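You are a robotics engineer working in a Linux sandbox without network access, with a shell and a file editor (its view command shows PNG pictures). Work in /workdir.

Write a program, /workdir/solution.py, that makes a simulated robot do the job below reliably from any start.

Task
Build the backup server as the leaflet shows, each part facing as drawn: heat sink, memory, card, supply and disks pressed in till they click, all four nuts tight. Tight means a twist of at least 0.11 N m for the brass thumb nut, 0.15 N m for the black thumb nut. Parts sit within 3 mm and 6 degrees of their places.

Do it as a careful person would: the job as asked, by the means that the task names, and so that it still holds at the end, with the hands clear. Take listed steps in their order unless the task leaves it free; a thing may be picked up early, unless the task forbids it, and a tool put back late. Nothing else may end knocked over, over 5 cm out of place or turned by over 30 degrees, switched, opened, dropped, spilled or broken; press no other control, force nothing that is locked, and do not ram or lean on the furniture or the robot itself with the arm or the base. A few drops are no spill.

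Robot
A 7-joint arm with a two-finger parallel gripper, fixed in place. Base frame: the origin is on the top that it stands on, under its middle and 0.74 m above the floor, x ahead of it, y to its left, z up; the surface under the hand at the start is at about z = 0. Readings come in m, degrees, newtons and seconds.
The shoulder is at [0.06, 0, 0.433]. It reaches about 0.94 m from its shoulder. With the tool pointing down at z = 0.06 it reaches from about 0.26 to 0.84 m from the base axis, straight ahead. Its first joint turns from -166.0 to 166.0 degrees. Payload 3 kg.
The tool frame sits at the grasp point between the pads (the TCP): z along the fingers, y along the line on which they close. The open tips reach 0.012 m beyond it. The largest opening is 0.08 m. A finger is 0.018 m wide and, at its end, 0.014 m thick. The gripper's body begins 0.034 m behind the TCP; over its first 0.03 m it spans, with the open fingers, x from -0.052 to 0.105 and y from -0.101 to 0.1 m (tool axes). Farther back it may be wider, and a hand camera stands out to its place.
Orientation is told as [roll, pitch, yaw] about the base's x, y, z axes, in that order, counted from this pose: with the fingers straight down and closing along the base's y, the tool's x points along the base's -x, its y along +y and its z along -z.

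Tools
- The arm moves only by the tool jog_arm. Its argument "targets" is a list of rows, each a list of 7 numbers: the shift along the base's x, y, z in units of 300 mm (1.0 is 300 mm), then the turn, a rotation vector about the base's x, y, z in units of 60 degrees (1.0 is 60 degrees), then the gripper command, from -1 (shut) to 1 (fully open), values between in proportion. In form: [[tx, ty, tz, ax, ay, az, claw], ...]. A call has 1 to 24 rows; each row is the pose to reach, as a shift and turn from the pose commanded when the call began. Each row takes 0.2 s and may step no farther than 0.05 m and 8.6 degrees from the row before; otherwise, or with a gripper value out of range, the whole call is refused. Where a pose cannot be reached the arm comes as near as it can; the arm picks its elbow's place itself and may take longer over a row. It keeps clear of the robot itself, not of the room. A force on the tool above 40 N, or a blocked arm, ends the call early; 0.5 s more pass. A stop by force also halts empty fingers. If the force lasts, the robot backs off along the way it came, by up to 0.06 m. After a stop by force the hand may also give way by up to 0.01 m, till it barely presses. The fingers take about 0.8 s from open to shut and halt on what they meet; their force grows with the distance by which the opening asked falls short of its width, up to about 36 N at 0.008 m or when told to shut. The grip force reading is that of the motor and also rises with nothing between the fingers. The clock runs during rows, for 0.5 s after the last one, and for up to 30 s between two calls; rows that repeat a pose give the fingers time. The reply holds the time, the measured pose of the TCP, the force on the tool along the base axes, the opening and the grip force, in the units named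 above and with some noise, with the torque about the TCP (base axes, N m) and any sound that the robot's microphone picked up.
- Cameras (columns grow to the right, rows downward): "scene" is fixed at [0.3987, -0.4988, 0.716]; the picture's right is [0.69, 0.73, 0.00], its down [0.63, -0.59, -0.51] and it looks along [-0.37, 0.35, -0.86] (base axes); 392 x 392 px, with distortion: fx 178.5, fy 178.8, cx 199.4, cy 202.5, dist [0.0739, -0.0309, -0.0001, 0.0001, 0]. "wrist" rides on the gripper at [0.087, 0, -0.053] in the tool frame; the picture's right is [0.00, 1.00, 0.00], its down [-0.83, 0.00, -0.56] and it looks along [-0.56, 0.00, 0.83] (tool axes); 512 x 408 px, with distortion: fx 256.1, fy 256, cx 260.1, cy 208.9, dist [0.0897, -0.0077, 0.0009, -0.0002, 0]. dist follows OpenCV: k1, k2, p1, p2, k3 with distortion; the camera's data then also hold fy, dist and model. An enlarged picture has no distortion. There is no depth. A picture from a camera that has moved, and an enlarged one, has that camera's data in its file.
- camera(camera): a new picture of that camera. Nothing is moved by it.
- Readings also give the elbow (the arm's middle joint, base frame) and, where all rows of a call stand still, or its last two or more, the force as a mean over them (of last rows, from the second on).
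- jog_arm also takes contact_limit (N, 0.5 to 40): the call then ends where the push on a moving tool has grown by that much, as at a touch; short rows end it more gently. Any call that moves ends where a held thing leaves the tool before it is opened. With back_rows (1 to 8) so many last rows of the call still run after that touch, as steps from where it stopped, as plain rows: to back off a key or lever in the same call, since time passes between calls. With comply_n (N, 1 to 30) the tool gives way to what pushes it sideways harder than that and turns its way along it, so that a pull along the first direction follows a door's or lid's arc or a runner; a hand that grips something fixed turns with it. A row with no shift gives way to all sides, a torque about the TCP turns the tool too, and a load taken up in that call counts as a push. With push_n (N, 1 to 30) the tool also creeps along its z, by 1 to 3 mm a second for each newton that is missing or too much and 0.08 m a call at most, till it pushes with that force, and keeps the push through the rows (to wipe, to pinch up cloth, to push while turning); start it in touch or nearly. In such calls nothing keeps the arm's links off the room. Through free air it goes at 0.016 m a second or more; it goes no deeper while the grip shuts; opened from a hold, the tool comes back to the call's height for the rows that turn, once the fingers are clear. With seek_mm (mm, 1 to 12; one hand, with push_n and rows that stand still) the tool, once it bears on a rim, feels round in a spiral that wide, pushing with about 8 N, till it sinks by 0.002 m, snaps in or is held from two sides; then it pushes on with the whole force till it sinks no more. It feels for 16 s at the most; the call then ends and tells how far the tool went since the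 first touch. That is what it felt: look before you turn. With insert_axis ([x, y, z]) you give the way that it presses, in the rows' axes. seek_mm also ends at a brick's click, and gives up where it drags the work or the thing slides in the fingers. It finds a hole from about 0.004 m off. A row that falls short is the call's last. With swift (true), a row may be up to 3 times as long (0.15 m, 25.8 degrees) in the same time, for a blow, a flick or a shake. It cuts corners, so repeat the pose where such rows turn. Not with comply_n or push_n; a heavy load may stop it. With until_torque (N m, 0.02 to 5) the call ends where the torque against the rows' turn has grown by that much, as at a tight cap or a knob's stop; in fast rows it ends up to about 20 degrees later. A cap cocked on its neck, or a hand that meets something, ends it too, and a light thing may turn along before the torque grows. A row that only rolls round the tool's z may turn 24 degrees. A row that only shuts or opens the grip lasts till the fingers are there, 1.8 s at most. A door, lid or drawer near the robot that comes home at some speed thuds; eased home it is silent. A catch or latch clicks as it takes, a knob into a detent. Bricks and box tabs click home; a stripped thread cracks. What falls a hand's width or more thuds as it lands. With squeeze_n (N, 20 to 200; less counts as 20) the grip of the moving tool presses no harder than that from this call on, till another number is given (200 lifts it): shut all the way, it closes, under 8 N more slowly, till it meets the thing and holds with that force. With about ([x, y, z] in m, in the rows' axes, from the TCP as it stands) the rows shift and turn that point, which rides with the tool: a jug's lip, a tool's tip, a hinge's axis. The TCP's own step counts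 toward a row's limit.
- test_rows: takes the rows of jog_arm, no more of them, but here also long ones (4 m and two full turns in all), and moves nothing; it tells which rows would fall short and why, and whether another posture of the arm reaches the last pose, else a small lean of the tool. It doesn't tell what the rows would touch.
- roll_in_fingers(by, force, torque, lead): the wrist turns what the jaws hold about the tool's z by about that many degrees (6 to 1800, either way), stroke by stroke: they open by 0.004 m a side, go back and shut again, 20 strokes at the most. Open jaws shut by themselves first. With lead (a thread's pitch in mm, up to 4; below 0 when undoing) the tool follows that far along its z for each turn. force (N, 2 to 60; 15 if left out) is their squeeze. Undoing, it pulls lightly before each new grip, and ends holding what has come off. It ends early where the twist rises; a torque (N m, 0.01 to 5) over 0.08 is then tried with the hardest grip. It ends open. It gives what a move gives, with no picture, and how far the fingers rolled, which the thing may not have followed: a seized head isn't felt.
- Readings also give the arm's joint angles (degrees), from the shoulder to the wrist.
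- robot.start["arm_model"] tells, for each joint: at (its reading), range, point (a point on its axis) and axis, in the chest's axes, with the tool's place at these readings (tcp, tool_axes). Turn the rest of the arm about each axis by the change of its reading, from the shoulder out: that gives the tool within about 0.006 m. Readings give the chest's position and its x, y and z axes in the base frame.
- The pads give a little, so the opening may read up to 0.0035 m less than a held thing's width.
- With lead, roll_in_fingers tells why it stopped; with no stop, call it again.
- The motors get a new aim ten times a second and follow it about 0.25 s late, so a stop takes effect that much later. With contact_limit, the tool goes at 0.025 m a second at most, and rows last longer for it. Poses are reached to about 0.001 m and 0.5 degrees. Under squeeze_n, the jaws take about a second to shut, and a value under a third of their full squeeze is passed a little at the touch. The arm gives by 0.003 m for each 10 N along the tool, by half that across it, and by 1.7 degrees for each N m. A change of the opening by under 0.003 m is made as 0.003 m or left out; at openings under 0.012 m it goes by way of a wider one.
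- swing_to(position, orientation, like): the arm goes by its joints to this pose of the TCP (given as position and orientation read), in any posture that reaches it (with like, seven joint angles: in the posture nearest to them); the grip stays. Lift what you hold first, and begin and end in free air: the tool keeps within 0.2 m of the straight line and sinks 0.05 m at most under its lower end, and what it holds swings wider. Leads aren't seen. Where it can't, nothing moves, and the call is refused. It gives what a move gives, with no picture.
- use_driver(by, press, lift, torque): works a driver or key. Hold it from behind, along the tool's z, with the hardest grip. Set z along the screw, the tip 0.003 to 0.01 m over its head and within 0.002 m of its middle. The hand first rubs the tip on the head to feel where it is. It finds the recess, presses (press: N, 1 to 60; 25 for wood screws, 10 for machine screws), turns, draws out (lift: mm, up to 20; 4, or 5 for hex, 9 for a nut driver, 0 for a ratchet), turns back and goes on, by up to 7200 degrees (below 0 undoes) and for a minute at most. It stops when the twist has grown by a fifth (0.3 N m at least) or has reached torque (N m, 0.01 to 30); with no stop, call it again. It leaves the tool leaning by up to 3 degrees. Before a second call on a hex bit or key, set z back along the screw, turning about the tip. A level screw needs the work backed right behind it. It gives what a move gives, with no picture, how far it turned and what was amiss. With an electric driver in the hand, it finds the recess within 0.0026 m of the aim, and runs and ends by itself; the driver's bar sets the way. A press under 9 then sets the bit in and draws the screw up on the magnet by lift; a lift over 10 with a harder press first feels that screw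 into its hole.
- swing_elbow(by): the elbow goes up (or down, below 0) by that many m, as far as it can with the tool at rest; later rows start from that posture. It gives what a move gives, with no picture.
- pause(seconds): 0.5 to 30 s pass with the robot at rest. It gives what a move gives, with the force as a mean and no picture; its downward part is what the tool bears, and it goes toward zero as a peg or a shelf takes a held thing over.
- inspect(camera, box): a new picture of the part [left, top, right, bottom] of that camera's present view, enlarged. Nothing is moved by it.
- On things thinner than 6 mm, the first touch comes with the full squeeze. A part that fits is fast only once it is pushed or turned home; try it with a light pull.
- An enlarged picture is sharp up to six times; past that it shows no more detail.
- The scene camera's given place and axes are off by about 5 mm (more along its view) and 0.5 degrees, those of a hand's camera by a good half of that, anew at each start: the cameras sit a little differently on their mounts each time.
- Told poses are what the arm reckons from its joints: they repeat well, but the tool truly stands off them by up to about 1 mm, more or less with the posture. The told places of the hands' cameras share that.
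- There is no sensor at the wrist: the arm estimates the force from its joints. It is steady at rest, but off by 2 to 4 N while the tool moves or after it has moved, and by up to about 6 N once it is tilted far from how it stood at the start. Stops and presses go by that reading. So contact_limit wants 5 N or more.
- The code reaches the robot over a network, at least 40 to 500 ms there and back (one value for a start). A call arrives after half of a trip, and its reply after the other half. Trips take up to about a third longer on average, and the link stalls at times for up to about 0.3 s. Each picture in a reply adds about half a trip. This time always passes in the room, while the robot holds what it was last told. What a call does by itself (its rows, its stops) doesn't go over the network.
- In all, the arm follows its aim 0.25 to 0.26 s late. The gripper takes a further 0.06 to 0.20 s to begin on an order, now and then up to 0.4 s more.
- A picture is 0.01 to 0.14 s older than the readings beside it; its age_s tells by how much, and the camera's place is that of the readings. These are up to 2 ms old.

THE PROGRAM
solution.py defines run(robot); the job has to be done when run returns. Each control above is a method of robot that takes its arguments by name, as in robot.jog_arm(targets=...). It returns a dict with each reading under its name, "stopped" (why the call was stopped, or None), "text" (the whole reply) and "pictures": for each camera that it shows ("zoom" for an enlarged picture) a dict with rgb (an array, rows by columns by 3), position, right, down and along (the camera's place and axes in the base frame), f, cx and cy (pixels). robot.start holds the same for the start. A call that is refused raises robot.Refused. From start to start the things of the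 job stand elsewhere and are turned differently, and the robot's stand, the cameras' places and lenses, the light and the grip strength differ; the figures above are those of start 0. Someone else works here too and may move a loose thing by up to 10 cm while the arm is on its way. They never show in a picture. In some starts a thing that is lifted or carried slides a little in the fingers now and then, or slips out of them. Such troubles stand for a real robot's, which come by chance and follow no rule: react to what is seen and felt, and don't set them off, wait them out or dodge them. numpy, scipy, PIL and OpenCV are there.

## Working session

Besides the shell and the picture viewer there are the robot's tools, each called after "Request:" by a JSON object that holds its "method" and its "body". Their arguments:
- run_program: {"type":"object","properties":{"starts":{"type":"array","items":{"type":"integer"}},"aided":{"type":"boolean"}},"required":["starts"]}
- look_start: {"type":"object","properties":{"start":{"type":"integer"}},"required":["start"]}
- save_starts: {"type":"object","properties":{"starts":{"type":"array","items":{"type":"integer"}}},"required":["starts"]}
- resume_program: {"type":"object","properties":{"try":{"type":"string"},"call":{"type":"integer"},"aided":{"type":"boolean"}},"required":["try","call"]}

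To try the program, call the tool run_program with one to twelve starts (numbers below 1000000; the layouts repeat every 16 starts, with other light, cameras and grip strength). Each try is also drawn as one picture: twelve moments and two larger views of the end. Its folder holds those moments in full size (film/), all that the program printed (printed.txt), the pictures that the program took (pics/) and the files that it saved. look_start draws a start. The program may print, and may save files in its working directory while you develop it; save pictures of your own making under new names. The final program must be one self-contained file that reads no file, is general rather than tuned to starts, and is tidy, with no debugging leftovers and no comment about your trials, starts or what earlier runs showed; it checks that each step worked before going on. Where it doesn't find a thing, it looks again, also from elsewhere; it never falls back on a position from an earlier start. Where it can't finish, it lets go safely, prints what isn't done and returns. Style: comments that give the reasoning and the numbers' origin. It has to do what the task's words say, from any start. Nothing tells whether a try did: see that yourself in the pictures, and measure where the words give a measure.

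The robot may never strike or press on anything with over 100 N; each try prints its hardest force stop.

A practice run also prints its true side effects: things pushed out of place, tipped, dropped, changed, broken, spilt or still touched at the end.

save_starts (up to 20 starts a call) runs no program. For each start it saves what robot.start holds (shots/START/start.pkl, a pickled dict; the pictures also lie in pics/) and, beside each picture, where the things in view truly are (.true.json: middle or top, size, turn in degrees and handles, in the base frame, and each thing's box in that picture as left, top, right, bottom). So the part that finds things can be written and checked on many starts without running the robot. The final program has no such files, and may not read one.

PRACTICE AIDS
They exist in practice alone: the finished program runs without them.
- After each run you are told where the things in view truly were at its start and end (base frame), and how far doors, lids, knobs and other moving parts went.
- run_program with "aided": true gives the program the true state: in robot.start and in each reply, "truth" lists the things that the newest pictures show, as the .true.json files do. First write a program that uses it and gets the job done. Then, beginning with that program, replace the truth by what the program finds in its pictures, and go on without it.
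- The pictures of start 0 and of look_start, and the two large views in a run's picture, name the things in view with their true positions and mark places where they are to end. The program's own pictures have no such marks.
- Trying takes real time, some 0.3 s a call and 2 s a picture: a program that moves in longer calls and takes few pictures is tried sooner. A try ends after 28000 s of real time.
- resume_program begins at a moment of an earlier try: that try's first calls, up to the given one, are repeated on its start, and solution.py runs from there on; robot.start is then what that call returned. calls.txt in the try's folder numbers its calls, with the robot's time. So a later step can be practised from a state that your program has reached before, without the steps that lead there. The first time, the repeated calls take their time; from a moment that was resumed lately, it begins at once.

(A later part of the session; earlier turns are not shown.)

```bash
cd /workdir && cat src/40_parts.py src/45_scene.py
```

```text
# ---------------------------------------------------------------------------------------------------------------------
# The kit. Sizes are measured from close pictures, to about 0.1 mm. Each part's origin is the middle of its underside,
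# and its axes are those of the chassis when it faces as the leaflet draws it: x towards the disks, y to the supply.
# ---------------------------------------------------------------------------------------------------------------------

FLOOR, STANDOFF, BOARD_TOP, SHOULDER_OF_POST = 8, 15, 3, 108.7
BOARD_PLACE = (-82, -35)
HOLES = ((-53, -50), (53, 44))  # in the board; the studs stand under them
STUD_TOP, POST_TOP = 30, 131
SOCKET, CHIPSET, CARD_SLOT, MEMORY_SLOTS = (32, -30), (-17, -9), (-52, -4), ((-16, 28), (-16, 51))
SUPPLY_PLACE, FAN_PLACES, POSTS = (-85, 73), ((12, -50), (12, 50)), ((76, -90), (76, 90))
BAYS = [(100, 26 * (i - 2.5)) for i in range(6)]
DISK_ORDER = ("blue", "orange", "blue", "blue", "orange", "blue")


def pockets(places, length, width, z, colour):
    """Solids and lines of pockets. Their rims are flat for 1.65 mm and then slope inwards, to lead a part in."""
    return ([block(about(x, length), about(y, width), z, colour) for x, y in places],
            [frame(about(x, length - 3.3), about(y, width - 3.3), z[1]) for x, y in places])


def assembled(*groups):
    return Shape(*([item for group in groups for item in group[i]] for i in range(2)))


def chassis_shape():
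    x, y = (-155, 155), (-110.6, 108)
    walls = [block(span, y, (0, 22), "steel") for span in ((-155, -152.3), (152.3, 155))]
    walls += [block(x, span, (0, 22), "steel") for span in ((-110.6, -107.9), (105.3, 108))]
    solids, lines = walls + [block(x, y, (0, FLOOR))], [frame((-152.3, 152.3), (-107.9, 105.3), FLOOR)]
    for hole in itertools.product(*zip(*HOLES)):
        place = np.add(BOARD_PLACE, hole)
        solids.append(rod(*place, 11.2, (FLOOR, STANDOFF), "brass"))
        if hole in HOLES:
            solids.append(rod(*place, 4.9, (STANDOFF, STUD_TOP - 1.6), "steel"))
    for place in POSTS:
        solids += [rod(*place, 10.4, (FLOOR, SHOULDER_OF_POST)),
                   rod(*place, 6, (SHOULDER_OF_POST, POST_TOP - 1.7), "steel")]
        top = ring((*place, SHOULDER_OF_POST), 12.1, sides=6, phase=30)
        lines += [top, np.stack([top[:, 0], top[:, 0] * [1, 1, 0] + FLOOR * MM * Z], 1)]
    return assembled((solids, lines), pockets([SUPPLY_PLACE], 117.3, 51.3, (FLOOR, 22), "steel"),
                     pockets(FAN_PLACES, 22.2, 57.2, (FLOOR, 32), "black"),
                     pockets(BAYS, 79, 21.1, (FLOOR, 63), "dark"))


def board_shape():
    x, y = SOCKET
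    solids = [block(130, 125, (0, BOARD_TOP), "green"),
              block(about(CHIPSET[0], 22), about(CHIPSET[1], 22), (BOARD_TOP, 23), "black"),
              block(about(x, 13.6), about(y, 13.6), (BOARD_TOP, 3.2), "dark"),
              block(about(x, 35.4), about(y, 35.4), (BOARD_TOP, 3.1), "brass")]
    for a in SIDES:
        solids += [block(about(x + a * 19.8, 1.8), about(y, 41.4), (BOARD_TOP, 6), "pale"),
                   block(about(x, 41.4), about(y + a * 19.8, 1.8), (BOARD_TOP, 6), "pale")]
        for b in SIDES:  # the corner brackets that take the heat sink
            solids += [block(about(x + a * 25.8, 1.6), about(y + b * 21.1, 11), (BOARD_TOP, 15), "black"),
                       block(about(x + a * 21.1, 11), about(y + b * 25.8, 1.6), (BOARD_TOP, 15), "black")]
    return assembled((solids, [ring((*hole, BOARD_TOP), 6.8) for hole in HOLES]),
                     pockets([CARD_SLOT], 10.55, 51.25, (BOARD_TOP, 10), "pale"),
                     pockets(MEMORY_SLOTS, 75.2, 10.55, (BOARD_TOP, 10), "blue"))


def disk_shape(colour):
    label = [loop(np.array([[-29.5, y, 13.3], [29.5, y, 13.3], [29.5, y, 86.7], [-29.5, y, 86.7]]) * MM)
             for y in (-5.9, 5.9)]
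    return Shape([block(69.7, 11.8, (0, 94.8), "steel"), block(69.7, 11.8, (94.8, 100), colour),
                  block((3.2, 32.6), 9.6, (100, 119.6), colour), block(71, 13, (0, 20))], label)


def nut_shape(head, neck, neck_height, bore, colour):
    top = neck_height + 10
    return Shape([rod(0, 0, head, (neck_height, top), colour), rod(0, 0, neck, (0, neck_height), colour)],
                 [ring((0, 0, z), bore) for z in (0, top)])


RESTS = {"upright": np.eye(3), "on +x": rot(1, 90), "on -x": rot(1, -90), "on +y": rot(0, -90), "on -y": rot(0, 90),
         "upside down": rot(1, 180)}


class Kind:
    """A sort of part: its looks, its bulk, the turn after which it is the same again, and how many the kit has."""

    def __init__(self, name, colour, shape, hull, period, count=1):
        self.name, self.colour, self.shape, self.hull = name, colour, shape, Boxes.of(hull)
        self.period, self.count = period, count
        # Nuts are round, and the tall brass ones often lie on their sides.
        self.rests = ["upright", "on +x", "upside down"] if period == 0 else list(RESTS)
        self.usual_rests = self.rests[:2 if colour == "brass" else 1]


def span(place, length, width, low, high):
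    return *about(place[0], length), *about(place[1], width), low, high


MIDDLE = (0, 0)
CHASSIS = Kind("chassis", "dark", chassis_shape(),
               [(-155, 155, -111, 108, 0, FLOOR), (-155, -152, -111, 108, 0, 22), (152, 155, -111, 108, 0, 22),
                (-155, 155, -111, -108, 0, 22), (-155, 155, 105, 108, 0, 22), (60.5, 139.5, -76, 76, 0, 63),
                span(SUPPLY_PLACE, 117, 51, 0, 22)] + [span(p, 22, 57, 0, 32) for p in FAN_PLACES]
               + [span(p, 11, 11, 0, SHOULDER_OF_POST) for p in POSTS] + [span(p, 6, 6, 0, POST_TOP) for p in POSTS]
               + [span(np.add(BOARD_PLACE, h), 5, 5, 0, STUD_TOP) for h in HOLES], 360)
BOARD = Kind("mainboard", "green", board_shape(),
             [span(MIDDLE, 130, 125, 0, BOARD_TOP), span(CHIPSET, 22, 22, 0, 23), span(CARD_SLOT, 10.5, 51, 0, 10),
              span(SOCKET, 41, 41, 0, BOARD_TOP)] + [span(p, 75, 10.5, 0, 10) for p in MEMORY_SLOTS]
             + [span(np.add(SOCKET, (a * 21, b * 21)), 11, 11, 0, 15) for a in SIDES for b in SIDES], 360)
BRASS_NUT = Kind("brass thumb nut", "brass", nut_shape(19, 12.8, 12.1, 5.5, "brass"), [span(MIDDLE, 17.5, 17.5, 0, 22)], 0, 2)
PROCESSOR = Kind("processor", "pale", Shape([block(33.8, 33.8, (0, 1.5), "green"), block(32.3, 32.3, (1.5, 6), "pale")]),
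                 [span(MIDDLE, 34, 34, 0, 6)], 90)
HEAT_SINK = Kind("heat sink", "copper", Shape([block(45.8, 45.7, (0, 5.5), "copper")]
                                    + [block(46, about(4.04 * (i - 5.5), 1.75), (5.5, 32), "copper") for i in range(12)]),
                 [span(MIDDLE, 46, 46, 0, 32)], 180)
MEMORY = Kind("memory module", "green", Shape([block(68, 1.6, (0, 30), "green"), block(69, 4, (0, 7))]
                                     + [block(about(16 * (i - 1.5), 12), 3.7, (11, 27.1), "black") for i in range(4)]),
              [span(MIDDLE, 68, 3.7, 0, 30)], 180, 2)
CARD = Kind("card", "red", Shape([block(1.65, 44, (0, 46.1), "red"), block(13.8, (-21.8, -3.1), (28.3, 43.9), "steel"),
                           block(3.7, (0, 16.1), (14.2, 31.1), "black"), block(4, 45, (0, 7))]),
            [span(MIDDLE, 3.7, 44, 0, 46), (-7, 7, -22, -3, 28, 44)], 360)
SUPPLY = Kind("power supply", "yellow", Shape([block(109.2, 43.3, (0, 39.8), "black"),
                                     block((-49.7, 5.7), 32.2, (39.8, 39.9), "yellow")]),
              [span(MIDDLE, 110, 44, 0, 40)], 360)
FAN = Kind("fan", "grey", Shape([block(15.1, 50, (0, 50.1), "grey"), block(16, 51, (0, 9))], [ring((x, 0, 25.1), 45.8, 0) for x in (-7.5, 7.5)]),
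           [span(MIDDLE, 15, 50, 0, 50)], 180, 2)
DISKS = {colour: Kind(colour + " disk", colour, disk_shape(colour), [span(MIDDLE, 70, 12, 0, 100), (3, 33, -5, 5, 100, 120)],
                      360, DISK_ORDER.count(colour)) for colour in ("orange", "blue")}
BAR = Kind("clamp bar", "yellow", Shape([block(16, 202.2, (0, 9.6), "yellow")], [ring((0, y, 9.6), 7.7) for y in (-90, 90)]),
           [span(MIDDLE, 16, 202, 0, 10)], 180)
BLACK_NUT = Kind("black thumb nut", "graphite", nut_shape(24, 13.6, 8.1, 6.5, "graphite"), [span(MIDDLE, 22, 22, 0, 18)], 0, 2)
# The leaflet is an A3 sheet that leans back at 60 degrees, 8 mm up from where its plane meets the table.
LEAFLET_SLOPE = Pose(R=rot(0, 60)) @ at(0, 8, 0)
LEAFLET_FRAMES = [frame(420, (0, 297), 0), frame(402, (8, 94), 0), frame(402, (95, 182), 0), frame((-122, -41), (8, 182), 0)]
LEAFLET = Kind("leaflet", "pale", Shape([block(420, (4, 5), (0, 1))], [LEAFLET_SLOPE @ f for f in LEAFLET_FRAMES]), [], 360)
LEAFLET.hull = Boxes.join([Boxes.of([(-212, 212, 0, 299, -150, 0)]).placed(LEAFLET_SLOPE), Boxes.of([(-212, 212, 3, 160, 0, 8)])])
LEAFLET_SHEET = Shape([block(420, (0, 297), (-2, 0))])
LEAFLET_GROUND = Boxes.of([(-212, 212, 0, 400, 0, 8)])  # covered by it, or out of reach behind it
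# Large things come first, so that small ones are not mistaken for details of them.
KINDS = [BOARD, SUPPLY, BAR, *DISKS.values(), HEAT_SINK, CARD, MEMORY, FAN, PROCESSOR, BRASS_NUT, BLACK_NUT]


# ---------------------------------------------------------------------------------------------------------------------
# The scene: what lies where
# ---------------------------------------------------------------------------------------------------------------------

MAT, STAND = 8 * MM, 16 * MM  # heights of the mats, and of the processor's stand on one
TABLE = Boxes.of([(-1000, 1000, -1000, 1000, -100, 0)])
# Before anything is known: the tallest part is 131 mm, and the leaflet stands somewhere beyond half a metre.
ANY_PART = Boxes.of([(-1000, 1000, -1000, 1000, -100, 140)])
UNKNOWN_ROOM = Boxes.join([ANY_PART] + [Boxes.of([(500, 1000, -200, 200, 0, 270)]).placed(at(0, 0, 0, a)) for a in (-70, -35, 0, 35)])
# Places to look down from, in the chassis' frame (mm): over the mats at its two ends, then farther afield.
LOOKOUTS = [(320, -90), (290, 100), (-300, 70), (-330, -130), (-430, 40), (-200, -60), (0, -20), (200, 20), (400, 130),
            (500, -180), (200, -260), (-200, -260), (-500, -180)]
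SURVEY_HEIGHT = 0.36


class Thing:
    def __init__(self, kind, pose):
        self.kind, self.pose = kind, pose
        self.fitted = False  # True once it is built in
        self.level = None  # the height of what it was set down on
        self.origin = None  # where it was last picked up
        self.bad_grips = []  # the tool's axes, in the part's frame, of grips that did not work out

    @property
    def hull(self):
        return self.kind.hull.placed(self.pose)

    @property
    def middle(self):
        return self.pose @ self.kind.shape.middle

    @property
    def lowest(self):
        hull = self.hull
        return (hull.centres[:, 2] - (abs(hull.axes[:, 2]) * hull.halves).sum(1)).min()

    def flattened(self):
        """The same part turned about its middle till it lies level, and which of its axes is then upright."""
        up = np.argmax(abs(self.pose.R[2]))
        upward = self.pose.R[:, up] * np.sign(self.pose.R[2, up])
        turn = Rotation.align_vectors([Z], [upward])[0].as_matrix() @ self.pose.R
        return Thing(self.kind, Pose(self.middle - turn @ self.kind.shape.middle, turn)), np.arange(3) == up

    def gap_to(self, boxes):
        return self.kind.hull.gaps(self.pose.t[None], self.pose.R[None], boxes)[0]


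def grid(centre, radius, step):
    line = np.arange(-radius, radius + step, step)
    spots = np.stack(np.meshgrid(line, line), -1).reshape(-1, 2)
    return spots[norm(spots) <= radius] + centre[:2]


class Scene:
    """Takes pictures with the wrist camera and keeps track of the things that they show."""

    def __init__(self, arm):
        self.arm = arm
        self.lens = arm.robot.start["pictures"]["wrist"]
        self.camera = arm.pose.inv @ View(self.lens, Pose()).told  # in the tool frame
        self.mount, self.white = Pose(), None
        self.chassis = self.leaflet = self.last_seen = None
        self.things, self.sketches = [], {}

    def obstacles(self, *without):
        if self.leaflet is None:
            return UNKNOWN_ROOM
        return Boxes.join([TABLE, self.leaflet.hull] + [t.hull for t in self.things if t not in without])

    def screens(self):
        pads = fingers(self.arm.width)
        hand = Shape([(c, h + 0.001, False, None) for c, h in zip(pads.centres, pads.halves)])
        sheet = [(LEAFLET_SHEET, self.leaflet.pose @ LEAFLET_SLOPE)] if self.leaflet else []
        return [(hand, self.arm.pose)] + sheet + [(thing.kind.shape, thing.pose) for thing in self.things]

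    def shoot(self, box):
        picture = self.arm.robot.inspect(camera="wrist", box=[int(round(b)) for b in box])["pictures"]["zoom"]
        return View(picture, self.mount, self.screens(), self.white)

    def wide(self):
        return self.shoot([0, 0, *self.lens["rgb"].shape[1::-1]])

    def quarters(self):
        half = np.array(self.lens["rgb"].shape[1::-1]) // 2
        return [self.shoot([*(corner * half), *((corner + 1) * half)]) for corner in np.array([[0, 0], [1, 0], [0, 1], [1, 1]])]

    def close_up(self, points, margin):
        """A picture enlarged as far as it still takes in these points with a margin (m); sharp up to six times."""
        local = (self.arm.pose @ self.camera @ self.mount).inv @ points
        depth = np.maximum(local[:, 2:], 0.02)
        flat = local[:, :2] / depth
        pixels = flat * (1 + self.lens["dist"][0] * np.minimum(norm(flat), 1.3) ** 2)[:, None] * self.lens["f"]
        size = np.array(self.lens["rgb"].shape[1::-1])
        low, high = (np.clip(pick(pixels + side * margin / depth * self.lens["f"], 0) + (self.lens["cx"], self.lens["cy"]), 0, size)
                     for pick, side in ((np.min, -1), (np.max, 1)))
        extent = size * max(((high - low) / size).max(), 1 / 6)
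        corner = np.clip((low + high - extent) / 2, 0, size - extent)
        return self.shoot([*corner, *(corner + extent)])

    def go_look(self, target, distance, slant=0):
        """Brings the camera's axis onto a point, by the easiest yaw. Returns whether it got there."""
        clearance = Clearance(Boxes.join([self.obstacles(), ANY_PART]), self.arm.opening)
        ahead = math.degrees(math.atan2(target[1], target[0]))
        tilt = math.degrees(math.acos(self.camera.R[2, 2]))
        for turn in (0, 35, -35, 70, -70, 110, -110, 180):
            R = tool_turn(ahead + turn, tilt - slant)
            pose = Pose(target - R @ (self.camera @ (distance * Z)), R)
            if (clearance.are_open(*clearance.gaps(*stack([pose])))[0] and clearance.joint_room([pose]) > 4
                    and self.arm.travel([pose], clearance)):
                return True
        return False

    def sketch(self, kind, rest):
        if (kind, rest) not in self.sketches:
            self.sketches[kind, rest] = Sketch(kind.shape, kind.colour, RESTS[rest])
        return self.sketches[kind, rest]

    def tint(self, kind, pose, views):
        """The share of a part's most telling colour that the pictures show where it should be."""
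        sketch = self.sketch(kind, "upright")
        points = sketch.rest.inv @ sketch.groups[1][0]
        values = []
        for view in views:
            maps, stride = view.clues(2)
            pixels = view.project(pose @ points[view.in_sight(kind.shape, pose, points)])
            values += list(maps[(*(np.rint(pixels[:, ::-1]).astype(int) // stride).T, sketch.key_layer)])
        return np.sum(values, dtype=float) / 255 / (len(values) + 3)

    def measure(self, kind, guess, views, spread, pivot=None):
        """A part's pose near a guess, and how sure that is, from 0 to 1."""
        views = [v for v in views if v.shows(v.project(guess @ kind.shape.middle), -0.5 * kind.shape.radius * v.f / 0.3)] or views
        pose, share = fit(kind.shape, guess, views, spread, pivot)
        return pose, share * min(1, 0.3 + 1.2 * self.tint(kind, pose, views))

    def candidates(self, kind, views, spots, rests):
        """Where the pictures may show a part of this kind: (sureness, pose), best first."""
        found = []
        heights = [0, MAT] + [STAND] * (kind is PROCESSOR)
        for rest in rests:
            sketch = self.sketch(kind, rest)
            places = sketch.search(views, spots, heights, kind.period if rest == "upright" else 360, 2 * kind.count + 2)
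            for place, rating in zip(places, sketch.rate(np.array(places).reshape(-1, 4), views, 0.002, 120)):
                if rating > 0.45:
                    tip = 1.5 if rest == "upright" else 6
                    pose, sureness = self.measure(kind, sketch.pose(place), views, (1.5, 1.5, 2.5, tip, tip, 3))
                    found.append((math.sqrt(sureness * rating), pose))
        return sorted(found, key=lambda entry: -entry[0])

    def set_up(self):
        """Finds the chassis, learns from it how the camera is mounted, and finds the leaflet behind it."""
        self.arm.set_opening(0)
        views = []
        for bearing in (0, -35, 35, -70, 70):
            if self.go_look(rot(2, bearing) @ [0.35, 0, 0], 0.42):
                views.append(self.wide())
                self.white = table_grey(views)
                for view in views:
                    view.white = self.white
                sketch = self.sketch(CHASSIS, "upright")
                places = sketch.search(views, lambda step: grid(np.array([0.3, 0]), 0.3, step), [0], 360, 3)
                found = [fit(CHASSIS.shape, sketch.pose(p), views[-1:], (4, 4, 3, 0.4, 0.4, 1)) for p in places]
                pose, share = max(found, key=lambda entry: entry[1], default=(None, 0))
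                LOG("chassis", [round(f[1], 2) for f in found])
                if share > 0.45:
                    break
        else:
            raise Trouble("the chassis is not to be seen")
        # Rolling the hand on the spot shows the camera's place about the tool's axis.
        bearing = math.degrees(math.atan2(pose.t[1], pose.t[0]))
        for yaw in (-85, -10, 65, 140):
            tool = Pose(rot(2, bearing) @ [0.375, 0, 0.26], tool_turn(bearing + yaw))
            if self.arm.travel([tool], Clearance(UNKNOWN_ROOM, 0)):
                views.append(self.wide())
        self.mount, pose = calibrate(CHASSIS.shape, pose, views)
        self.chassis = Thing(CHASSIS, pose)
        self.chassis.fitted = True
        self.things.append(self.chassis)
        for view in views:
            view.camera = view.told @ self.mount
            view.screens.append((CHASSIS.shape, pose))
        found = [fit(LEAFLET.shape, pose @ at(x, y, 0), views, (20, 5, 0.3, 0.1, 0.1, 3))
                 for x in (-40, 0, 40) for y in range(135, 250, 12)]
        place, share = max(found, key=lambda entry: entry[1])
        LOG("mount", self.mount.t / MM, turn_between(np.eye(3), self.mount.R), "chassis", pose.t / MM, pose.yaw,
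            "leaflet", (pose.inv @ place).t / MM, (pose.inv @ place).yaw, sorted(round(f[1], 2) for f in found)[::-4])
        # A leaflet that was not made out is taken to stand as near as it can.
        self.leaflet = Thing(LEAFLET, place if share > 0.4 else pose @ at(0, 135, 0))

    def missing(self):
        return [kind for kind in KINDS if sum(thing.kind is kind for thing in self.things) < kind.count]

    def free_spots(self, centre, radius):
        """A function that gives, for a grid step, the spots around a point that nothing known stands on."""
        def spots(step):
            places = grid(centre, radius, step)
            taken = Boxes.join([t.hull for t in self.things] + [LEAFLET_GROUND.placed(self.leaflet.pose)])
            offsets = np.pad(places[:, None] - taken.centres[:, :2], ((0, 0), (0, 0), (0, 1)))
            return places[(abs(np.einsum("kji,nkj->nki", taken.axes, offsets)) > taken.halves + 0.004).any(2).all(1)]
        return spots

    def scan(self, centre, radius, kinds, fallen):
        """Looks for the missing parts from where the camera is, and checks each in an enlarged picture."""
        views, refuted = self.quarters(), []
        for kind in kinds:
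            known = -1
            while kind in self.missing() and known < len(self.things):  # one find may bring out another behind it
                known = len(self.things)
                for promise, guess in self.candidates(kind, views, self.free_spots(centre, radius), kind.rests if fallen else kind.usual_rests):
                    thing = Thing(kind, guess)
                    if (promise < 0.45 or kind not in self.missing() or thing.gap_to(self.obstacles()) < -0.004
                            or any(norm(other.middle - thing.middle) < 0.004 and other.kind is kind for other in refuted)):
                        continue
                    view = self.close_up(guess @ kind.shape.corners, 0.01)
                    sureness = self.examine(thing, view) * view.cover(kind.shape, thing.pose) ** 0.5
                    LOG("  %s %s %.2f %.2f" % (view.name, kind.name, promise, sureness), (thing.middle / MM).round(), round(thing.pose.yaw), round(thing.pose.tilt))
                    if sureness > 0.5 and sureness * promise > 0.38:
                        self.things.append(thing)
                        for view in views:
                            view.screens.append((kind.shape, thing.pose))
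                    else:
                        refuted.append(Thing(kind, guess))

    def examine(self, thing, view):
        """Corrects a loose part's pose from a close picture; returns how sure that is."""
        kind, found = thing.kind, []
        levels = (0, MAT) + (STAND,) * (kind is PROCESSOR) if thing.level is None else (thing.level,)
        for guess in [thing.pose] + [thing.pose @ at(0, 0, 0, 180)] * (kind.period == 360):
            for spread, doubt in (((4, 4, 5, 12, 12, 6), 0.14), ((2.5, 2.5, 3, 2, 2, 3), 0.1)):
                free, sureness = self.measure(kind, guess, [view], spread)
                found.append((sureness - doubt, sureness, free))
            # One picture tells distance and slant poorly. If the part may well lie flat at a known level, it does.
            for start, level in itertools.product((guess, free), levels):
                flat, upright = Thing(kind, start).flattened()
                sight = flat.middle - view.camera.t
                spread = np.r_[np.where(upright, 0.2, 2), np.where(upright, 2.5, 0.05)]
                pose, sureness = self.measure(kind, flat.pose.shifted(sight * (level - flat.lowest) / sight[2]), [view], spread)
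                found.append((sureness, sureness, pose))
        _, sureness, pose = max(found, key=lambda entry: entry[0])
        LOG("  examine", view.name, kind.name, [round(float(f[1]), 2) for f in found], pose.t / MM, round(pose.yaw), round(pose.tilt, 1))
        if kind.period == 0 and pose.tilt > 10:  # a round part's spin is free, so its y is taken to be level
            pose = pose @ at(0, 0, 0, math.degrees(math.atan2(pose.R[2, 1], pose.R[2, 0])))
        if sureness > 0.45:
            thing.pose = pose
        return sureness

    def refresh(self, thing):
        """Measures a loose part anew from close by; returns whether it is still about there."""
        view = self.close_up(thing.pose @ thing.kind.shape.corners, 0.012)
        view.screens = [(shape, pose) for shape, pose in view.screens if pose is not thing.pose]
        return self.examine(thing, view) > 0.45

    def lose(self, thing):
        self.things.remove(thing)
        self.last_seen = thing.middle

    def loose(self, kind):
        return [thing for thing in self.things if thing.kind is kind and not thing.fitted]

    def survey(self, kinds, fallen=False):
        """Looks over the table, from more and more places, till no part of these kinds is missing."""
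        self.arm.set_opening(0)
        for x, y in LOOKOUTS:
            target = self.chassis.pose @ (np.array([x, y, 0]) * MM)
            if set(kinds) & set(self.missing()) and self.go_look(target, SURVEY_HEIGHT):
                self.scan(target, 0.25, kinds, fallen)

    def find_again(self, kind):
        """Looks for a missing part round where it was last seen, and then all over the table, however it lies."""
        self.arm.set_opening(0)
        for aside in ((0, 0, 0), (0.06, 0.07, 0), (0.06, -0.07, 0)) if self.last_seen is not None else ():
            if kind in self.missing() and self.go_look(self.last_seen * [1, 1, 0] + aside, SURVEY_HEIGHT):
                self.scan(self.last_seen, 0.18, [kind], True)
        self.last_seen = None
        self.survey([kind], True)
```

```bash
cd /workdir && cat src/50_handling.py src/60_building.py
```

```text
# ---------------------------------------------------------------------------------------------------------------------
# Handling: picking a part up and bringing it to its place
# ---------------------------------------------------------------------------------------------------------------------

# Where each part is gripped: a point in its frame (mm), the closing line's yaw (0 is along y) and its width there (mm).
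# The tips reach 6 mm past the point, which keeps them clear of the rims and neighbours at the part's place.
DISK_HOLDS = [((18, 0, 108), 90, 29.4), ((0, 0, 88), 90, 69.7)]
HOLDS = {BOARD: [((*CHIPSET, 12), 0, 22), ((*CHIPSET, 22.5), 90, 22)],
         BRASS_NUT: [((0, 0, 17), 0, 17.5)],
         PROCESSOR: [((0, 0, 7.8), yaw, 33.8) for yaw in (0, 90)],
         HEAT_SINK: [((0, 0, 23), yaw, 46) for yaw in (0, 90)],
         MEMORY: [((0, 0, 21), 90, 68)],
         CARD: [((0, -12, 36), 90, 13.8), ((0, 0, 35), 0, 44)],
         SUPPLY: [((0, 0, 27), 0, 43.3)],
         FAN: [((0, 0, 40), 90, 15), ((0, 0, 39), 0, 50)],
         DISKS["blue"]: DISK_HOLDS, DISKS["orange"]: DISK_HOLDS,
         BAR: [((0, 0, 8), 90, 16)],
         BLACK_NUT: [((0, 0, 16), 0, 22.5)]}
PAD_POINT = 6 * MM  # beyond the TCP
PLAY, RELEASE = 9 * MM, 5 * MM  # the fingers open this much wider than the part, to take it and to let it go
HOVER = 12 * MM  # a part is lined up this far above where it first meets its seat
TOUCH = 7  # N; the force reading wanders by up to 4 N while the arm moves
MAT_LEVEL = Boxes.of([(-1000, 1000, -1000, 1000, -100, MAT / MM)])
CARRY_FLOOR = Boxes.of([(-1000, 1000, -1000, 1000, -100, 50)])  # room for a low thing that someone has moved


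class Grip:
    def __init__(self, tool, width, cost=0.0):
        self.tool, self.width, self.cost = tool, width, cost  # `tool` is the tool's pose in the part's frame

    def opening(self, play):
        return min(self.width + play, FULL_OPENING)

    def resembles(self, axes):
        """Whether this grip closes along about the same line, and comes from about the same side."""
        return abs(self.tool.R[:, 1] @ axes[:, 1]) > 0.9 and self.tool.R[:, 2] @ axes[:, 2] > 0.96


def grips(kind):
    """All grips on a kind of part, the straight and deep ones first."""
    found = []
    for rank, (point, yaw, width) in enumerate(HOLDS[kind]):
        for turn, lean, back in itertools.product(range(0, 360, 180 if kind.period else 15), range(-132, 133, 11), (0, 1.5, 3, 4.5)):
            tool = Pose(np.array(point) * MM, tool_turn(yaw + turn, lean)) @ Pose(-(PAD_POINT + back * MM) * Z)
            bite = kind.shape.high[2] - min((tool @ (np.array([x, 0, 12]) * MM))[2] for x in (-9, 9))
            if abs(lean) > 45 or bite > 0.0035:  # how far the deeper corner of a tip gets below the part's top
                found.append(Grip(tool, width * MM, 0.2 * rank + 0.15 * back + 0.8 * bool(lean) + abs(lean) / 60))
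    room = HAND.gaps(*stack([grip.tool for grip in found]), kind.hull)
    return sorted((grip for grip, gap in zip(found, room) if gap > 0.002), key=lambda grip: grip.cost)


def alike(kind, pose):
    """All poses in which a part looks as it does in this one."""
    return [pose @ at(0, 0, 0, yaw) for yaw in range(0, 360, kind.period or 15)]


class Handler:
    def __init__(self, scene):
        self.scene, self.arm = scene, scene.arm
        self.held = self.grip = None
        self.grips = {kind: grips(kind) for kind in KINDS}
        self.bench = None  # the place that the mainboard came from: flat, free and easy to reach

    def ease(self, tool, clearance, rise=0.05):
        """How comfortably the tool gets to a pose and away again: up to 2, and below 0 where it cannot."""
        if tool.R[2, 2] > -0.35 or clearance.to_things([tool]) < 0.001 or HAND.gaps(*stack([tool]), MAT_LEVEL)[0] < 0.002:
            return -1
        above, back = tool.shifted(rise * Z), tool @ Pose(-0.05 * Z)
        way = line(tool, above) + line(tool, back)
        gap = min(clearance.to_things(way), 0.5 * clearance.to_body(way) + 0.001)
        room = clearance.joint_room([tool, above]) if gap > 0.001 else 0
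        return min(gap / 0.006, 1) + min(room / 10, 1) if room > 2 else -1

    def is_reached(self, tool, clearance):
        """Close to the robot's body, where the outlines here are too rough, the arm itself is asked."""
        nearer = tool.shifted(0.002 * unit((SHOULDER - tool.t) * [1, 1, 0]))
        return clearance.to_body([tool]) > 0.02 or self.arm.can_reach(nearer, clearance.opening)

    def choose(self, thing, goals, entry):
        """The best grip with the best of the goals for it, or None if no grip suits both the part and a goal."""
        ground = Boxes.of([span(thing.middle / MM, 120, 120, -50, min(thing.lowest, MAT) / MM - 0.3)])
        obstacles, known = Boxes.join([self.scene.obstacles(thing), ground]), {}

        def key(tool, opening):
            return tuple(np.round(np.r_[tool.t * 200, tool.R.ravel() * 5, opening * 100], 1) + 0)

        def ease(tool, opening, rise):
            if key(tool, opening) not in known:
                known[key(tool, opening)] = self.ease(tool, Clearance(obstacles, opening), rise)
            return known[key(tool, opening)]

        def holds_up(grip, tool, play, rise):
            """The costly checks, for the winner only."""
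            clearance = self.travelling(thing, grip, grip.opening(play))
            if not (any(clearance.ways_out([tool.shifted(rise * Z), tool])) and self.is_reached(tool, clearance)):
                known[key(tool, clearance.opening)] = -1
            return known[key(tool, clearance.opening)] > 0

        for _ in range(25):
            best, choice = -math.inf, None
            for grip in self.grips[thing.kind]:
                if 6 - grip.cost < best:
                    break
                tool, cost = thing.pose @ grip.tool, grip.cost + 1.5 * sum(map(grip.resembles, thing.bad_grips))
                here = ease(tool, grip.opening(PLAY), 0.05)
                for goal in goals if here > 0 and here + 4 - cost > best else []:
                    there = ease(goal @ grip.tool, grip.opening(RELEASE), entry + 0.03)
                    turn = norm(turn_between(self.arm.aim.R, tool.R)) + norm(turn_between(thing.pose.R, goal.R))
                    score = here + 2 * there - turn / 900 - cost
                    if there > 0 and score > best:
                        best, choice = score, (grip, goal)
            if not choice:
                return None
            grip, goal = choice
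            LOG("choose", thing.kind.name, best, "cost", grip.cost, "width", grip.width / MM, "lean", round(math.degrees(math.asin(grip.tool.R[2, 0]))), "yaw", round(Pose(R=goal.R @ grip.tool.R @ DOWN).yaw), len(known))
            if (holds_up(grip, thing.pose @ grip.tool, PLAY, 0.02)
                    and holds_up(grip, goal @ grip.tool, RELEASE, entry + HOVER)):
                return choice
        return None

    def travelling(self, *carrying):
        """The clearance for longer moves, as things are now or with a given thing, grip and opening."""
        thing, grip, opening = carrying or (self.held, self.grip, self.arm.opening)
        load = thing and thing.kind.hull.placed(grip.tool.inv)
        return Clearance(Boxes.join([self.scene.obstacles(thing), CARRY_FLOOR]), opening, load)

    def rise(self):
        for way in itertools.islice(self.travelling().ways_out([self.arm.aim]), 15):
            if self.arm.can_follow(way):
                return self.arm.go(*way)
        raise Trouble("found no way up from " + np.array2string(self.arm.pose.t, precision=3))

    def come_over(self, hover, *onward):
        """Travels to open air near a pose and comes in to it, in a posture that can go on through further poses."""
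        clearance = self.travelling()
        for above, outside in itertools.islice(clearance.ways_out([hover, *onward]), 3):
            if self.arm.travel([outside, above, hover, *onward], clearance):
                return self.arm.go(above, hover)
        raise Trouble("found no clear way to " + np.array2string(hover.t, precision=3))

    def pick(self, thing, goals, entry):
        """Picks a part up with a grip that also suits one of the goals; returns that goal, or None if no grip does."""
        arm, scene, kind = self.arm, self.scene, thing.kind
        for _ in range(4):
            choice = self.choose(thing, goals, entry)
            if not choice:
                return None
            grip, goal = choice
            arm.set_opening(grip.opening(PLAY))
            planned = thing.pose @ grip.tool
            self.come_over(planned @ Pose(-0.05 * Z), planned)
            if not scene.refresh(thing):
                scene.lose(thing)
                raise Trouble("the " + kind.name + " is no longer where it was")
            tool = thing.pose @ grip.tool
            LOG("pick", kind.name, "off plan", (tool.t - planned.t) / MM, turn_between(planned.R, tool.R))
            if (norm(tool.t - planned.t) < 0.01 and norm(turn_between(planned.R, tool.R)) < 8
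                    and self.ease(tool, Clearance(scene.obstacles(thing), arm.opening)) > 0):
                break
            self.rise()
        else:
            raise Trouble("the " + kind.name + " is not seen the same way twice")
        arm.settle(tool @ Pose(-0.02 * Z))
        if arm.shift(tool.t - arm.pose.t, step=0.004, contact_limit=TOUCH) and norm(tool.t - arm.pose.t) > 0.003:
            thing.bad_grips.append(grip.tool.R)
            raise Trouble("the fingers met something beside the " + kind.name)
        arm.set_opening(0)
        LOG("  gripped", arm.width / MM, (arm.pose.t - tool.t) / MM)
        if not -0.0045 < arm.width - grip.width < 0.003:  # the pads give by up to 3.5 mm
            arm.set_opening(grip.opening(PLAY))
            thing.bad_grips.append(grip.tool.R)
            raise Trouble("the fingers did not close on the " + kind.name)
        if kind is BOARD and self.bench is None:
            self.bench = thing.pose
        self.held, self.grip = thing, Grip(thing.pose.inv @ arm.pose, grip.width)
        thing.origin, thing.level = thing.pose, None
        arm.go(arm.aim.shifted(0.025 * Z), step=0.006)
        self.rise()
        return goal

    def held_pose(self):
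        return self.arm.pose @ self.grip.tool.inv

    def has_dropped(self):
        return self.held is not None and self.arm.width < min(self.grip.width - 0.006, self.grip.width / 2)

    def look_at_load(self):
        """Measures how the part sits in the fingers now; returns how far (m) its far corners are from where they were."""
        thing, kind = self.held, self.held.kind
        before = thing.pose = self.held_pose()
        view = self.scene.close_up(before @ kind.shape.corners, 0.015)
        firm, slid = (self.scene.measure(kind, before, [view], spread, self.grip.tool.t)
                      for spread in ((0.8, 0.8, 0.4, 0.7, 0.7, 1.2), (3, 3, 4, 5, 5, 4)))
        pose, sureness = slid if slid[1] > firm[1] + 0.06 else firm
        LOG("  load", view.name, firm[1], slid[1], (before.inv @ pose).t / MM, turn_between(np.eye(3), (before.inv @ pose).R))
        if self.has_dropped() or sureness < 0.35:
            raise Trouble("the " + kind.name + " is not in the fingers as it was")
        thing.pose = pose
        self.grip = Grip(pose.inv @ self.arm.pose, self.grip.width)
        return norm(pose @ kind.shape.corners - before @ kind.shape.corners).max()

    def lower(self, goal, beyond):
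        """Lowers the held part till it touches or is a little beyond a pose; returns how far it stays above that."""
        way = (self.held_pose().t - goal.t)[2] + beyond
        self.arm.shift(-way * Z, step=0.002 if way < 0.035 else 0.004, contact_limit=TOUCH)
        if self.has_dropped():
            raise Trouble("the " + self.held.kind.name + " slipped out")
        LOG("  lowered", (self.held_pose().t - goal.t) / MM, self.arm.force)
        return (self.held_pose().t - goal.t)[2]

    def release(self):
        """Lets go and draws the hand back to where the camera sees the part."""
        self.held.pose = self.held_pose()
        self.arm.set_opening(self.grip.opening(RELEASE))
        self.held = None
        self.arm.go(self.arm.aim @ Pose(-0.02 * Z), step=0.005)
        self.arm.go(self.arm.aim @ Pose(-0.03 * Z))

    def set_down(self, goal):
        thing, tool = self.held, goal @ self.grip.tool
        self.come_over(tool.shifted(0.02 * Z), tool)
        self.look_at_load()
        self.arm.settle((goal @ self.grip.tool).shifted(0.012 * Z))
        self.lower(goal, 0.004)
        self.release()
        thing.level = Thing(thing.kind, goal).lowest
        self.rise()

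    def stopovers(self, thing):
        """Lists of poses to set a part down in, for a better grip: upright first, then as it lies but in the open."""
        kind, scene = thing.kind, self.scene
        # A nut is so short that the hand, turned on its side, only clears the table if the nut is set on something tall.
        tops = [other.pose @ (other.kind.shape.high * Z) for other in scene.things
                if other.kind in (SUPPLY, HEAT_SINK) and other is not thing and other.pose.tilt < 8 and not kind.period]
        spots = [] if self.bench is None else [self.bench.t]
        for turn, points in ((np.eye(3), spots + tops), (thing.flattened()[0].pose.R, spots)):
            for point in points:
                poses = []
                for yaw in range(0, 360, 15):
                    resting = Thing(kind, Pose(R=rot(2, yaw) @ turn))
                    poses.append(resting.pose.shifted(point - [*resting.middle[:2], resting.lowest]))
                if norm(thing.middle - poses[0] @ kind.shape.middle) > 0.005:
                    yield poses

    def fetch(self, thing, goals, entry):
        """Gets a part into the fingers in a grip that suits one of the goals, setting it down in between if need be."""
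        for _ in range(4):
            goal = self.pick(thing, goals, entry)
            if goal:
                return goal
            stopover = next(filter(None, (self.pick(thing, poses, 0.008) for poses in self.stopovers(thing))), None)
            if not stopover:
                break
            self.set_down(stopover)
        raise Trouble("no grip suits the " + thing.kind.name)


# ---------------------------------------------------------------------------------------------------------------------
# Building, in the leaflet's order
# ---------------------------------------------------------------------------------------------------------------------

PITCH = {BRASS_NUT: 0.8 * MM, BLACK_NUT: 1 * MM}  # M5 and M6


class Step:
    """A part's seat in the frame of its base. `entry` is how far above that it first meets a rim or stud, and `slack`
    how far above it a light push leaves it (mm)."""

    def __init__(self, kind, base, place, height, entry, slack=0, clicks=False):
        self.kind, self.base, self.seat = kind, base, at(*place, height)
        self.entry, self.slack, self.clicks = entry * MM, slack * MM, clicks
        self.thing = None


def leaflet_steps():
    studs = [np.add(BOARD_PLACE, hole) for hole in HOLES]
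    return ([Step(BOARD, CHASSIS, BOARD_PLACE, STANDOFF, 15)]
            + [Step(BRASS_NUT, CHASSIS, stud, STANDOFF + BOARD_TOP, 12, 5) for stud in studs]
            + [Step(PROCESSOR, BOARD, SOCKET, BOARD_TOP, 12), Step(HEAT_SINK, BOARD, SOCKET, BOARD_TOP + 6, 6, 2, True)]
            + [Step(MEMORY, BOARD, slot, BOARD_TOP, 7, 8, True) for slot in MEMORY_SLOTS]
            + [Step(CARD, BOARD, CARD_SLOT, BOARD_TOP, 7, 7, True), Step(SUPPLY, CHASSIS, SUPPLY_PLACE, FLOOR, 14, 2, True)]
            + [Step(FAN, CHASSIS, place, FLOOR, 24) for place in FAN_PLACES]
            + [Step(DISKS[colour], CHASSIS, bay, FLOOR, 55, 8, True) for colour, bay in zip(DISK_ORDER, BAYS)]
            + [Step(BAR, CHASSIS, (POSTS[0][0], 0), SHOULDER_OF_POST, 22.3)]
            + [Step(BLACK_NUT, CHASSIS, post, SHOULDER_OF_POST + 9.6, 12.7, 6) for post in POSTS])


class Builder(Handler):
    def base(self, step):
        return next(thing for thing in self.scene.things if thing.kind is step.base)

    def seat(self, step):
        return self.base(step).pose @ step.seat

    def look_at_base(self, step):
        """Measures the chassis or the board round a seat, and moves all that is built so far along with it."""
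        base, scene = self.base(step), self.scene
        view = scene.close_up(self.seat(step).t[None], 0.045 + step.kind.shape.radius)
        pose, sureness = fit(base.kind.shape, base.pose, [view], (1.5, 1.5, 0.7, 0.2, 0.2, 0.5), step.seat.t)
        LOG("  base", view.name, sureness, ((pose @ step.seat).t - self.seat(step).t) / MM, turn_between(base.pose.R, pose.R))
        if sureness < 0.35:
            raise Trouble("the " + base.kind.name + " is not seen where it was")
        change = pose @ base.pose.inv
        for thing in scene.things:
            if thing.fitted:
                thing.pose = change @ thing.pose

    def press(self, step):
        """Pushes the held part in, ever harder, till it clicks."""
        arm = self.arm
        for push in (14, 22, 30, 30):
            if "snap" in arm.heard or self.has_dropped():
                break
            arm.run_rows([arm.aim] * 6, push_n=push, insert_axis=[0, 0, -1])
            LOG("  pushed", push, (self.held_pose().t - self.seat(step).t) / MM, arm.force, arm.heard)
        arm.go(arm.pose.shifted(0.0005 * Z))
        return "snap" in arm.heard

    def insert(self, step, facing):
        """Lines the held part up over its seat and puts it in; returns whether it went home."""
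        arm = self.arm
        self.look_at_load()
        self.look_at_base(step)
        goal = self.seat(step) @ facing
        arm.settle((goal @ self.grip.tool).shifted((step.entry + 0.004) * Z), self.grip.tool.inv.t)
        arm.heard = ""
        short = self.lower(goal, 0.002)
        if step.clicks:
            return short < step.slack + 0.003 and self.press(step)
        return short < step.slack + 0.002

    def put_in(self, step):
        arm, scene = self.arm, self.scene
        goals = alike(step.kind, self.seat(step))
        if self.held:
            clearance = Clearance(scene.obstacles(self.held), self.grip.opening(RELEASE))
            goal = max(goals, key=lambda goal: self.ease(goal @ self.grip.tool, clearance))
        else:
            if not scene.loose(step.kind):
                scene.find_again(step.kind)
            if not scene.loose(step.kind):
                raise Trouble("the " + step.kind.name + " is not to be found")
            goal = self.fetch(max(scene.loose(step.kind), key=lambda thing: thing.pose.tilt), goals, step.entry)
        thing, facing, tool = self.held, self.seat(step).inv @ goal, goal @ self.grip.tool
        hover = tool.shifted((step.entry + HOVER) * Z)
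        self.come_over(hover, tool)
        for _ in range(3):
            if self.insert(step, facing):
                break
            arm.go(arm.aim.shifted((hover.t - arm.aim.t) * Z), step=0.005)
        else:
            raise Trouble("the " + step.kind.name + " does not go in")
        self.release()
        seat = self.seat(step) @ facing
        thing.pose = seat.shifted(step.slack * Z * (step.kind in PITCH))
        view = scene.close_up(thing.pose @ step.kind.shape.corners, 0.012)
        pose, sureness = scene.measure(step.kind, thing.pose, [view], (1.2, 1.2, 0.5, 0.5, 0.5, 2))
        LOG("  seated", view.name, sureness, (thing.pose.inv @ pose).t / MM, turn_between(thing.pose.R, pose.R))
        if sureness < 0.4 or norm(pose.t - thing.pose.t) > 0.003:
            scene.lose(thing)
            raise Trouble("the " + step.kind.name + " does not sit right")
        thing.pose, thing.fitted, step.thing = pose, True, thing
        if step.kind is BOARD:
            self.look_at_base(step)
            thing.pose = pose
        self.rise()

    def stroke_room(self, nut, grip, clearance):
        """How far (degrees) the hand can turn a nut back and forth from a grip, up to 60 each way."""
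        angles = np.arange(0, 61, 2)
        free = []
        for side in SIDES:
            things, body = clearance.gaps(*stack([nut @ at(0, 0, 0, side * angle) @ grip.tool for angle in angles]))
            free.append(np.argmin(np.r_[(things > 0.0015) & (body > 0.002), False]) - 1)
        return 2 * min(free)

    def turning_grip(self, nut, clearance):
        """The grip on a nut that allows the longest strokes, and half their length."""
        best, choice = 0, None
        for grip in self.grips[nut.kind]:
            if 3 - grip.cost / 2 < best:
                break
            room = self.stroke_room(nut.pose, grip, clearance) if grip.tool.R[2, 2] < -0.6 else 0
            score = math.log(max(room, 1), 60) * 3 - grip.cost / 2 - norm(turn_between(self.arm.aim.R, nut.pose.R @ grip.tool.R)) / 900
            while room >= 8 and score > best:
                tools = [nut.pose @ at(0, 0, 0, side * room) @ grip.tool for side in (1, 0, -1)]
                if (self.ease(tools[1], clearance) > 0 and clearance.joint_room(tools) > 2
                        and all(self.is_reached(tool, clearance) for tool in tools)):
                    best, choice = score, (grip, room)
                    break
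                room, score = room * 0.7, score + 3 * math.log(0.7, 60)
        if not choice:
            raise Trouble("no room to turn the " + nut.kind.name)
        LOG("turning", best, "cost", choice[0].cost, "lean", round(math.degrees(math.asin(choice[0].tool.R[2, 0]))), "yaw", round(Pose(R=nut.pose.R @ choice[0].tool.R @ DOWN).yaw), "room", choice[1])
        return choice

    def tighten(self, step):
        """Runs a nut down stroke by stroke, till it resists with well over the twist that is asked."""
        arm, scene, nut, pitch = self.arm, self.scene, step.thing, PITCH[step.kind]
        opening = self.grips[nut.kind][0].opening(7 * MM)
        way = max((nut.pose.t - self.seat(step).t)[2], 0)
        nut.pose = Pose(nut.pose.t - way * Z, rot(2, nut.pose.yaw))
        grip, room = self.turning_grip(nut, Clearance(scene.obstacles(nut), opening))

        def tool(angle, height):
            return nut.pose @ Pose(height * Z, rot(2, angle)) @ grip.tool

        nut.pose = nut.pose.shifted(way * Z)
        arm.set_opening(opening)
        self.come_over(tool(0, 0) @ Pose(-0.05 * Z), tool(0, 0), tool(room, -way), tool(0, -way), tool(-room, -way))
        view = scene.close_up(nut.pose @ nut.kind.shape.corners, 0.012)
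        nut.pose = scene.measure(nut.kind, nut.pose, [view], (1.2, 1.2, 0.5, 0.05, 0.05, 0.05))[0]
        arm.settle(tool(0, 0) @ Pose(-0.015 * Z))
        offset = arm.aim.t - arm.pose.t
        if arm.follow([tool(0, 0).shifted(offset)], step=0.004, contact_limit=TOUCH):
            raise Trouble("the fingers met something beside the " + nut.kind.name)
        turned, angle, strokes = 0, 0, []
        while turned < way / pitch * 360 + 720 and (len(strokes) < 3 or max(strokes[-3:]) > 14):
            height = -min(turned / 360 * pitch, way)
            arm.opening = opening
            arm.go(arm.aim, *(tool(a, height) for a in np.linspace(angle, room, 5)))
            arm.set_opening(0)
            if abs(arm.width - grip.width) > 0.004:
                raise Trouble("the fingers did not close on the " + nut.kind.name)
            before = arm.pose
            stopped = arm.follow([tool(a, height - 0.0005) for a in np.linspace(room, -room, 5)], until_torque=0.28)
            strokes.append(-turn_between(before.R, arm.pose.R)[2])
            turned, angle = turned + strokes[-1], room - strokes[-1]
            LOG("   ", round(turned), round(strokes[-1]), arm.reply["wrist_torque"][2], arm.force, arm.width / MM, stopped and stopped[:40])
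        arm.set_opening(opening)
        arm.go(*(tool(a, -way) for a in np.linspace(angle, 0, 3)), tool(0, -way) @ Pose(-0.05 * Z))
        nut.pose = nut.pose.shifted(-way * Z)
        view = scene.close_up(nut.pose @ nut.kind.shape.corners, 0.012)
        pose, sureness = scene.measure(nut.kind, nut.pose, [view], (0.7, 0.7, 3, 0.05, 0.05, 0.05))
        LOG("  tight", view.name, sureness, (pose.t - nut.pose.t) / MM, "turned", turned, "of", way / pitch * 360)
        self.rise()

    def recover(self):
        """Gets the hand clear after trouble."""
        if self.has_dropped():
            self.held.pose = self.held_pose()
            self.scene.lose(self.held)
            self.held = None
        self.rise()

    def do(self, step):
        for attempt in range(5):
            try:
                if attempt:
                    self.recover()
                if not step.thing:
                    self.put_in(step)
                if step.kind in PITCH:
                    self.tighten(step)
                return
            except (Trouble, self.arm.robot.Refused) as trouble:
                print(f"{step.kind.name}: {trouble}")
                LOG("TROUBLE", _calls[0], trouble)
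        raise Trouble("gave up on the " + step.kind.name)
```

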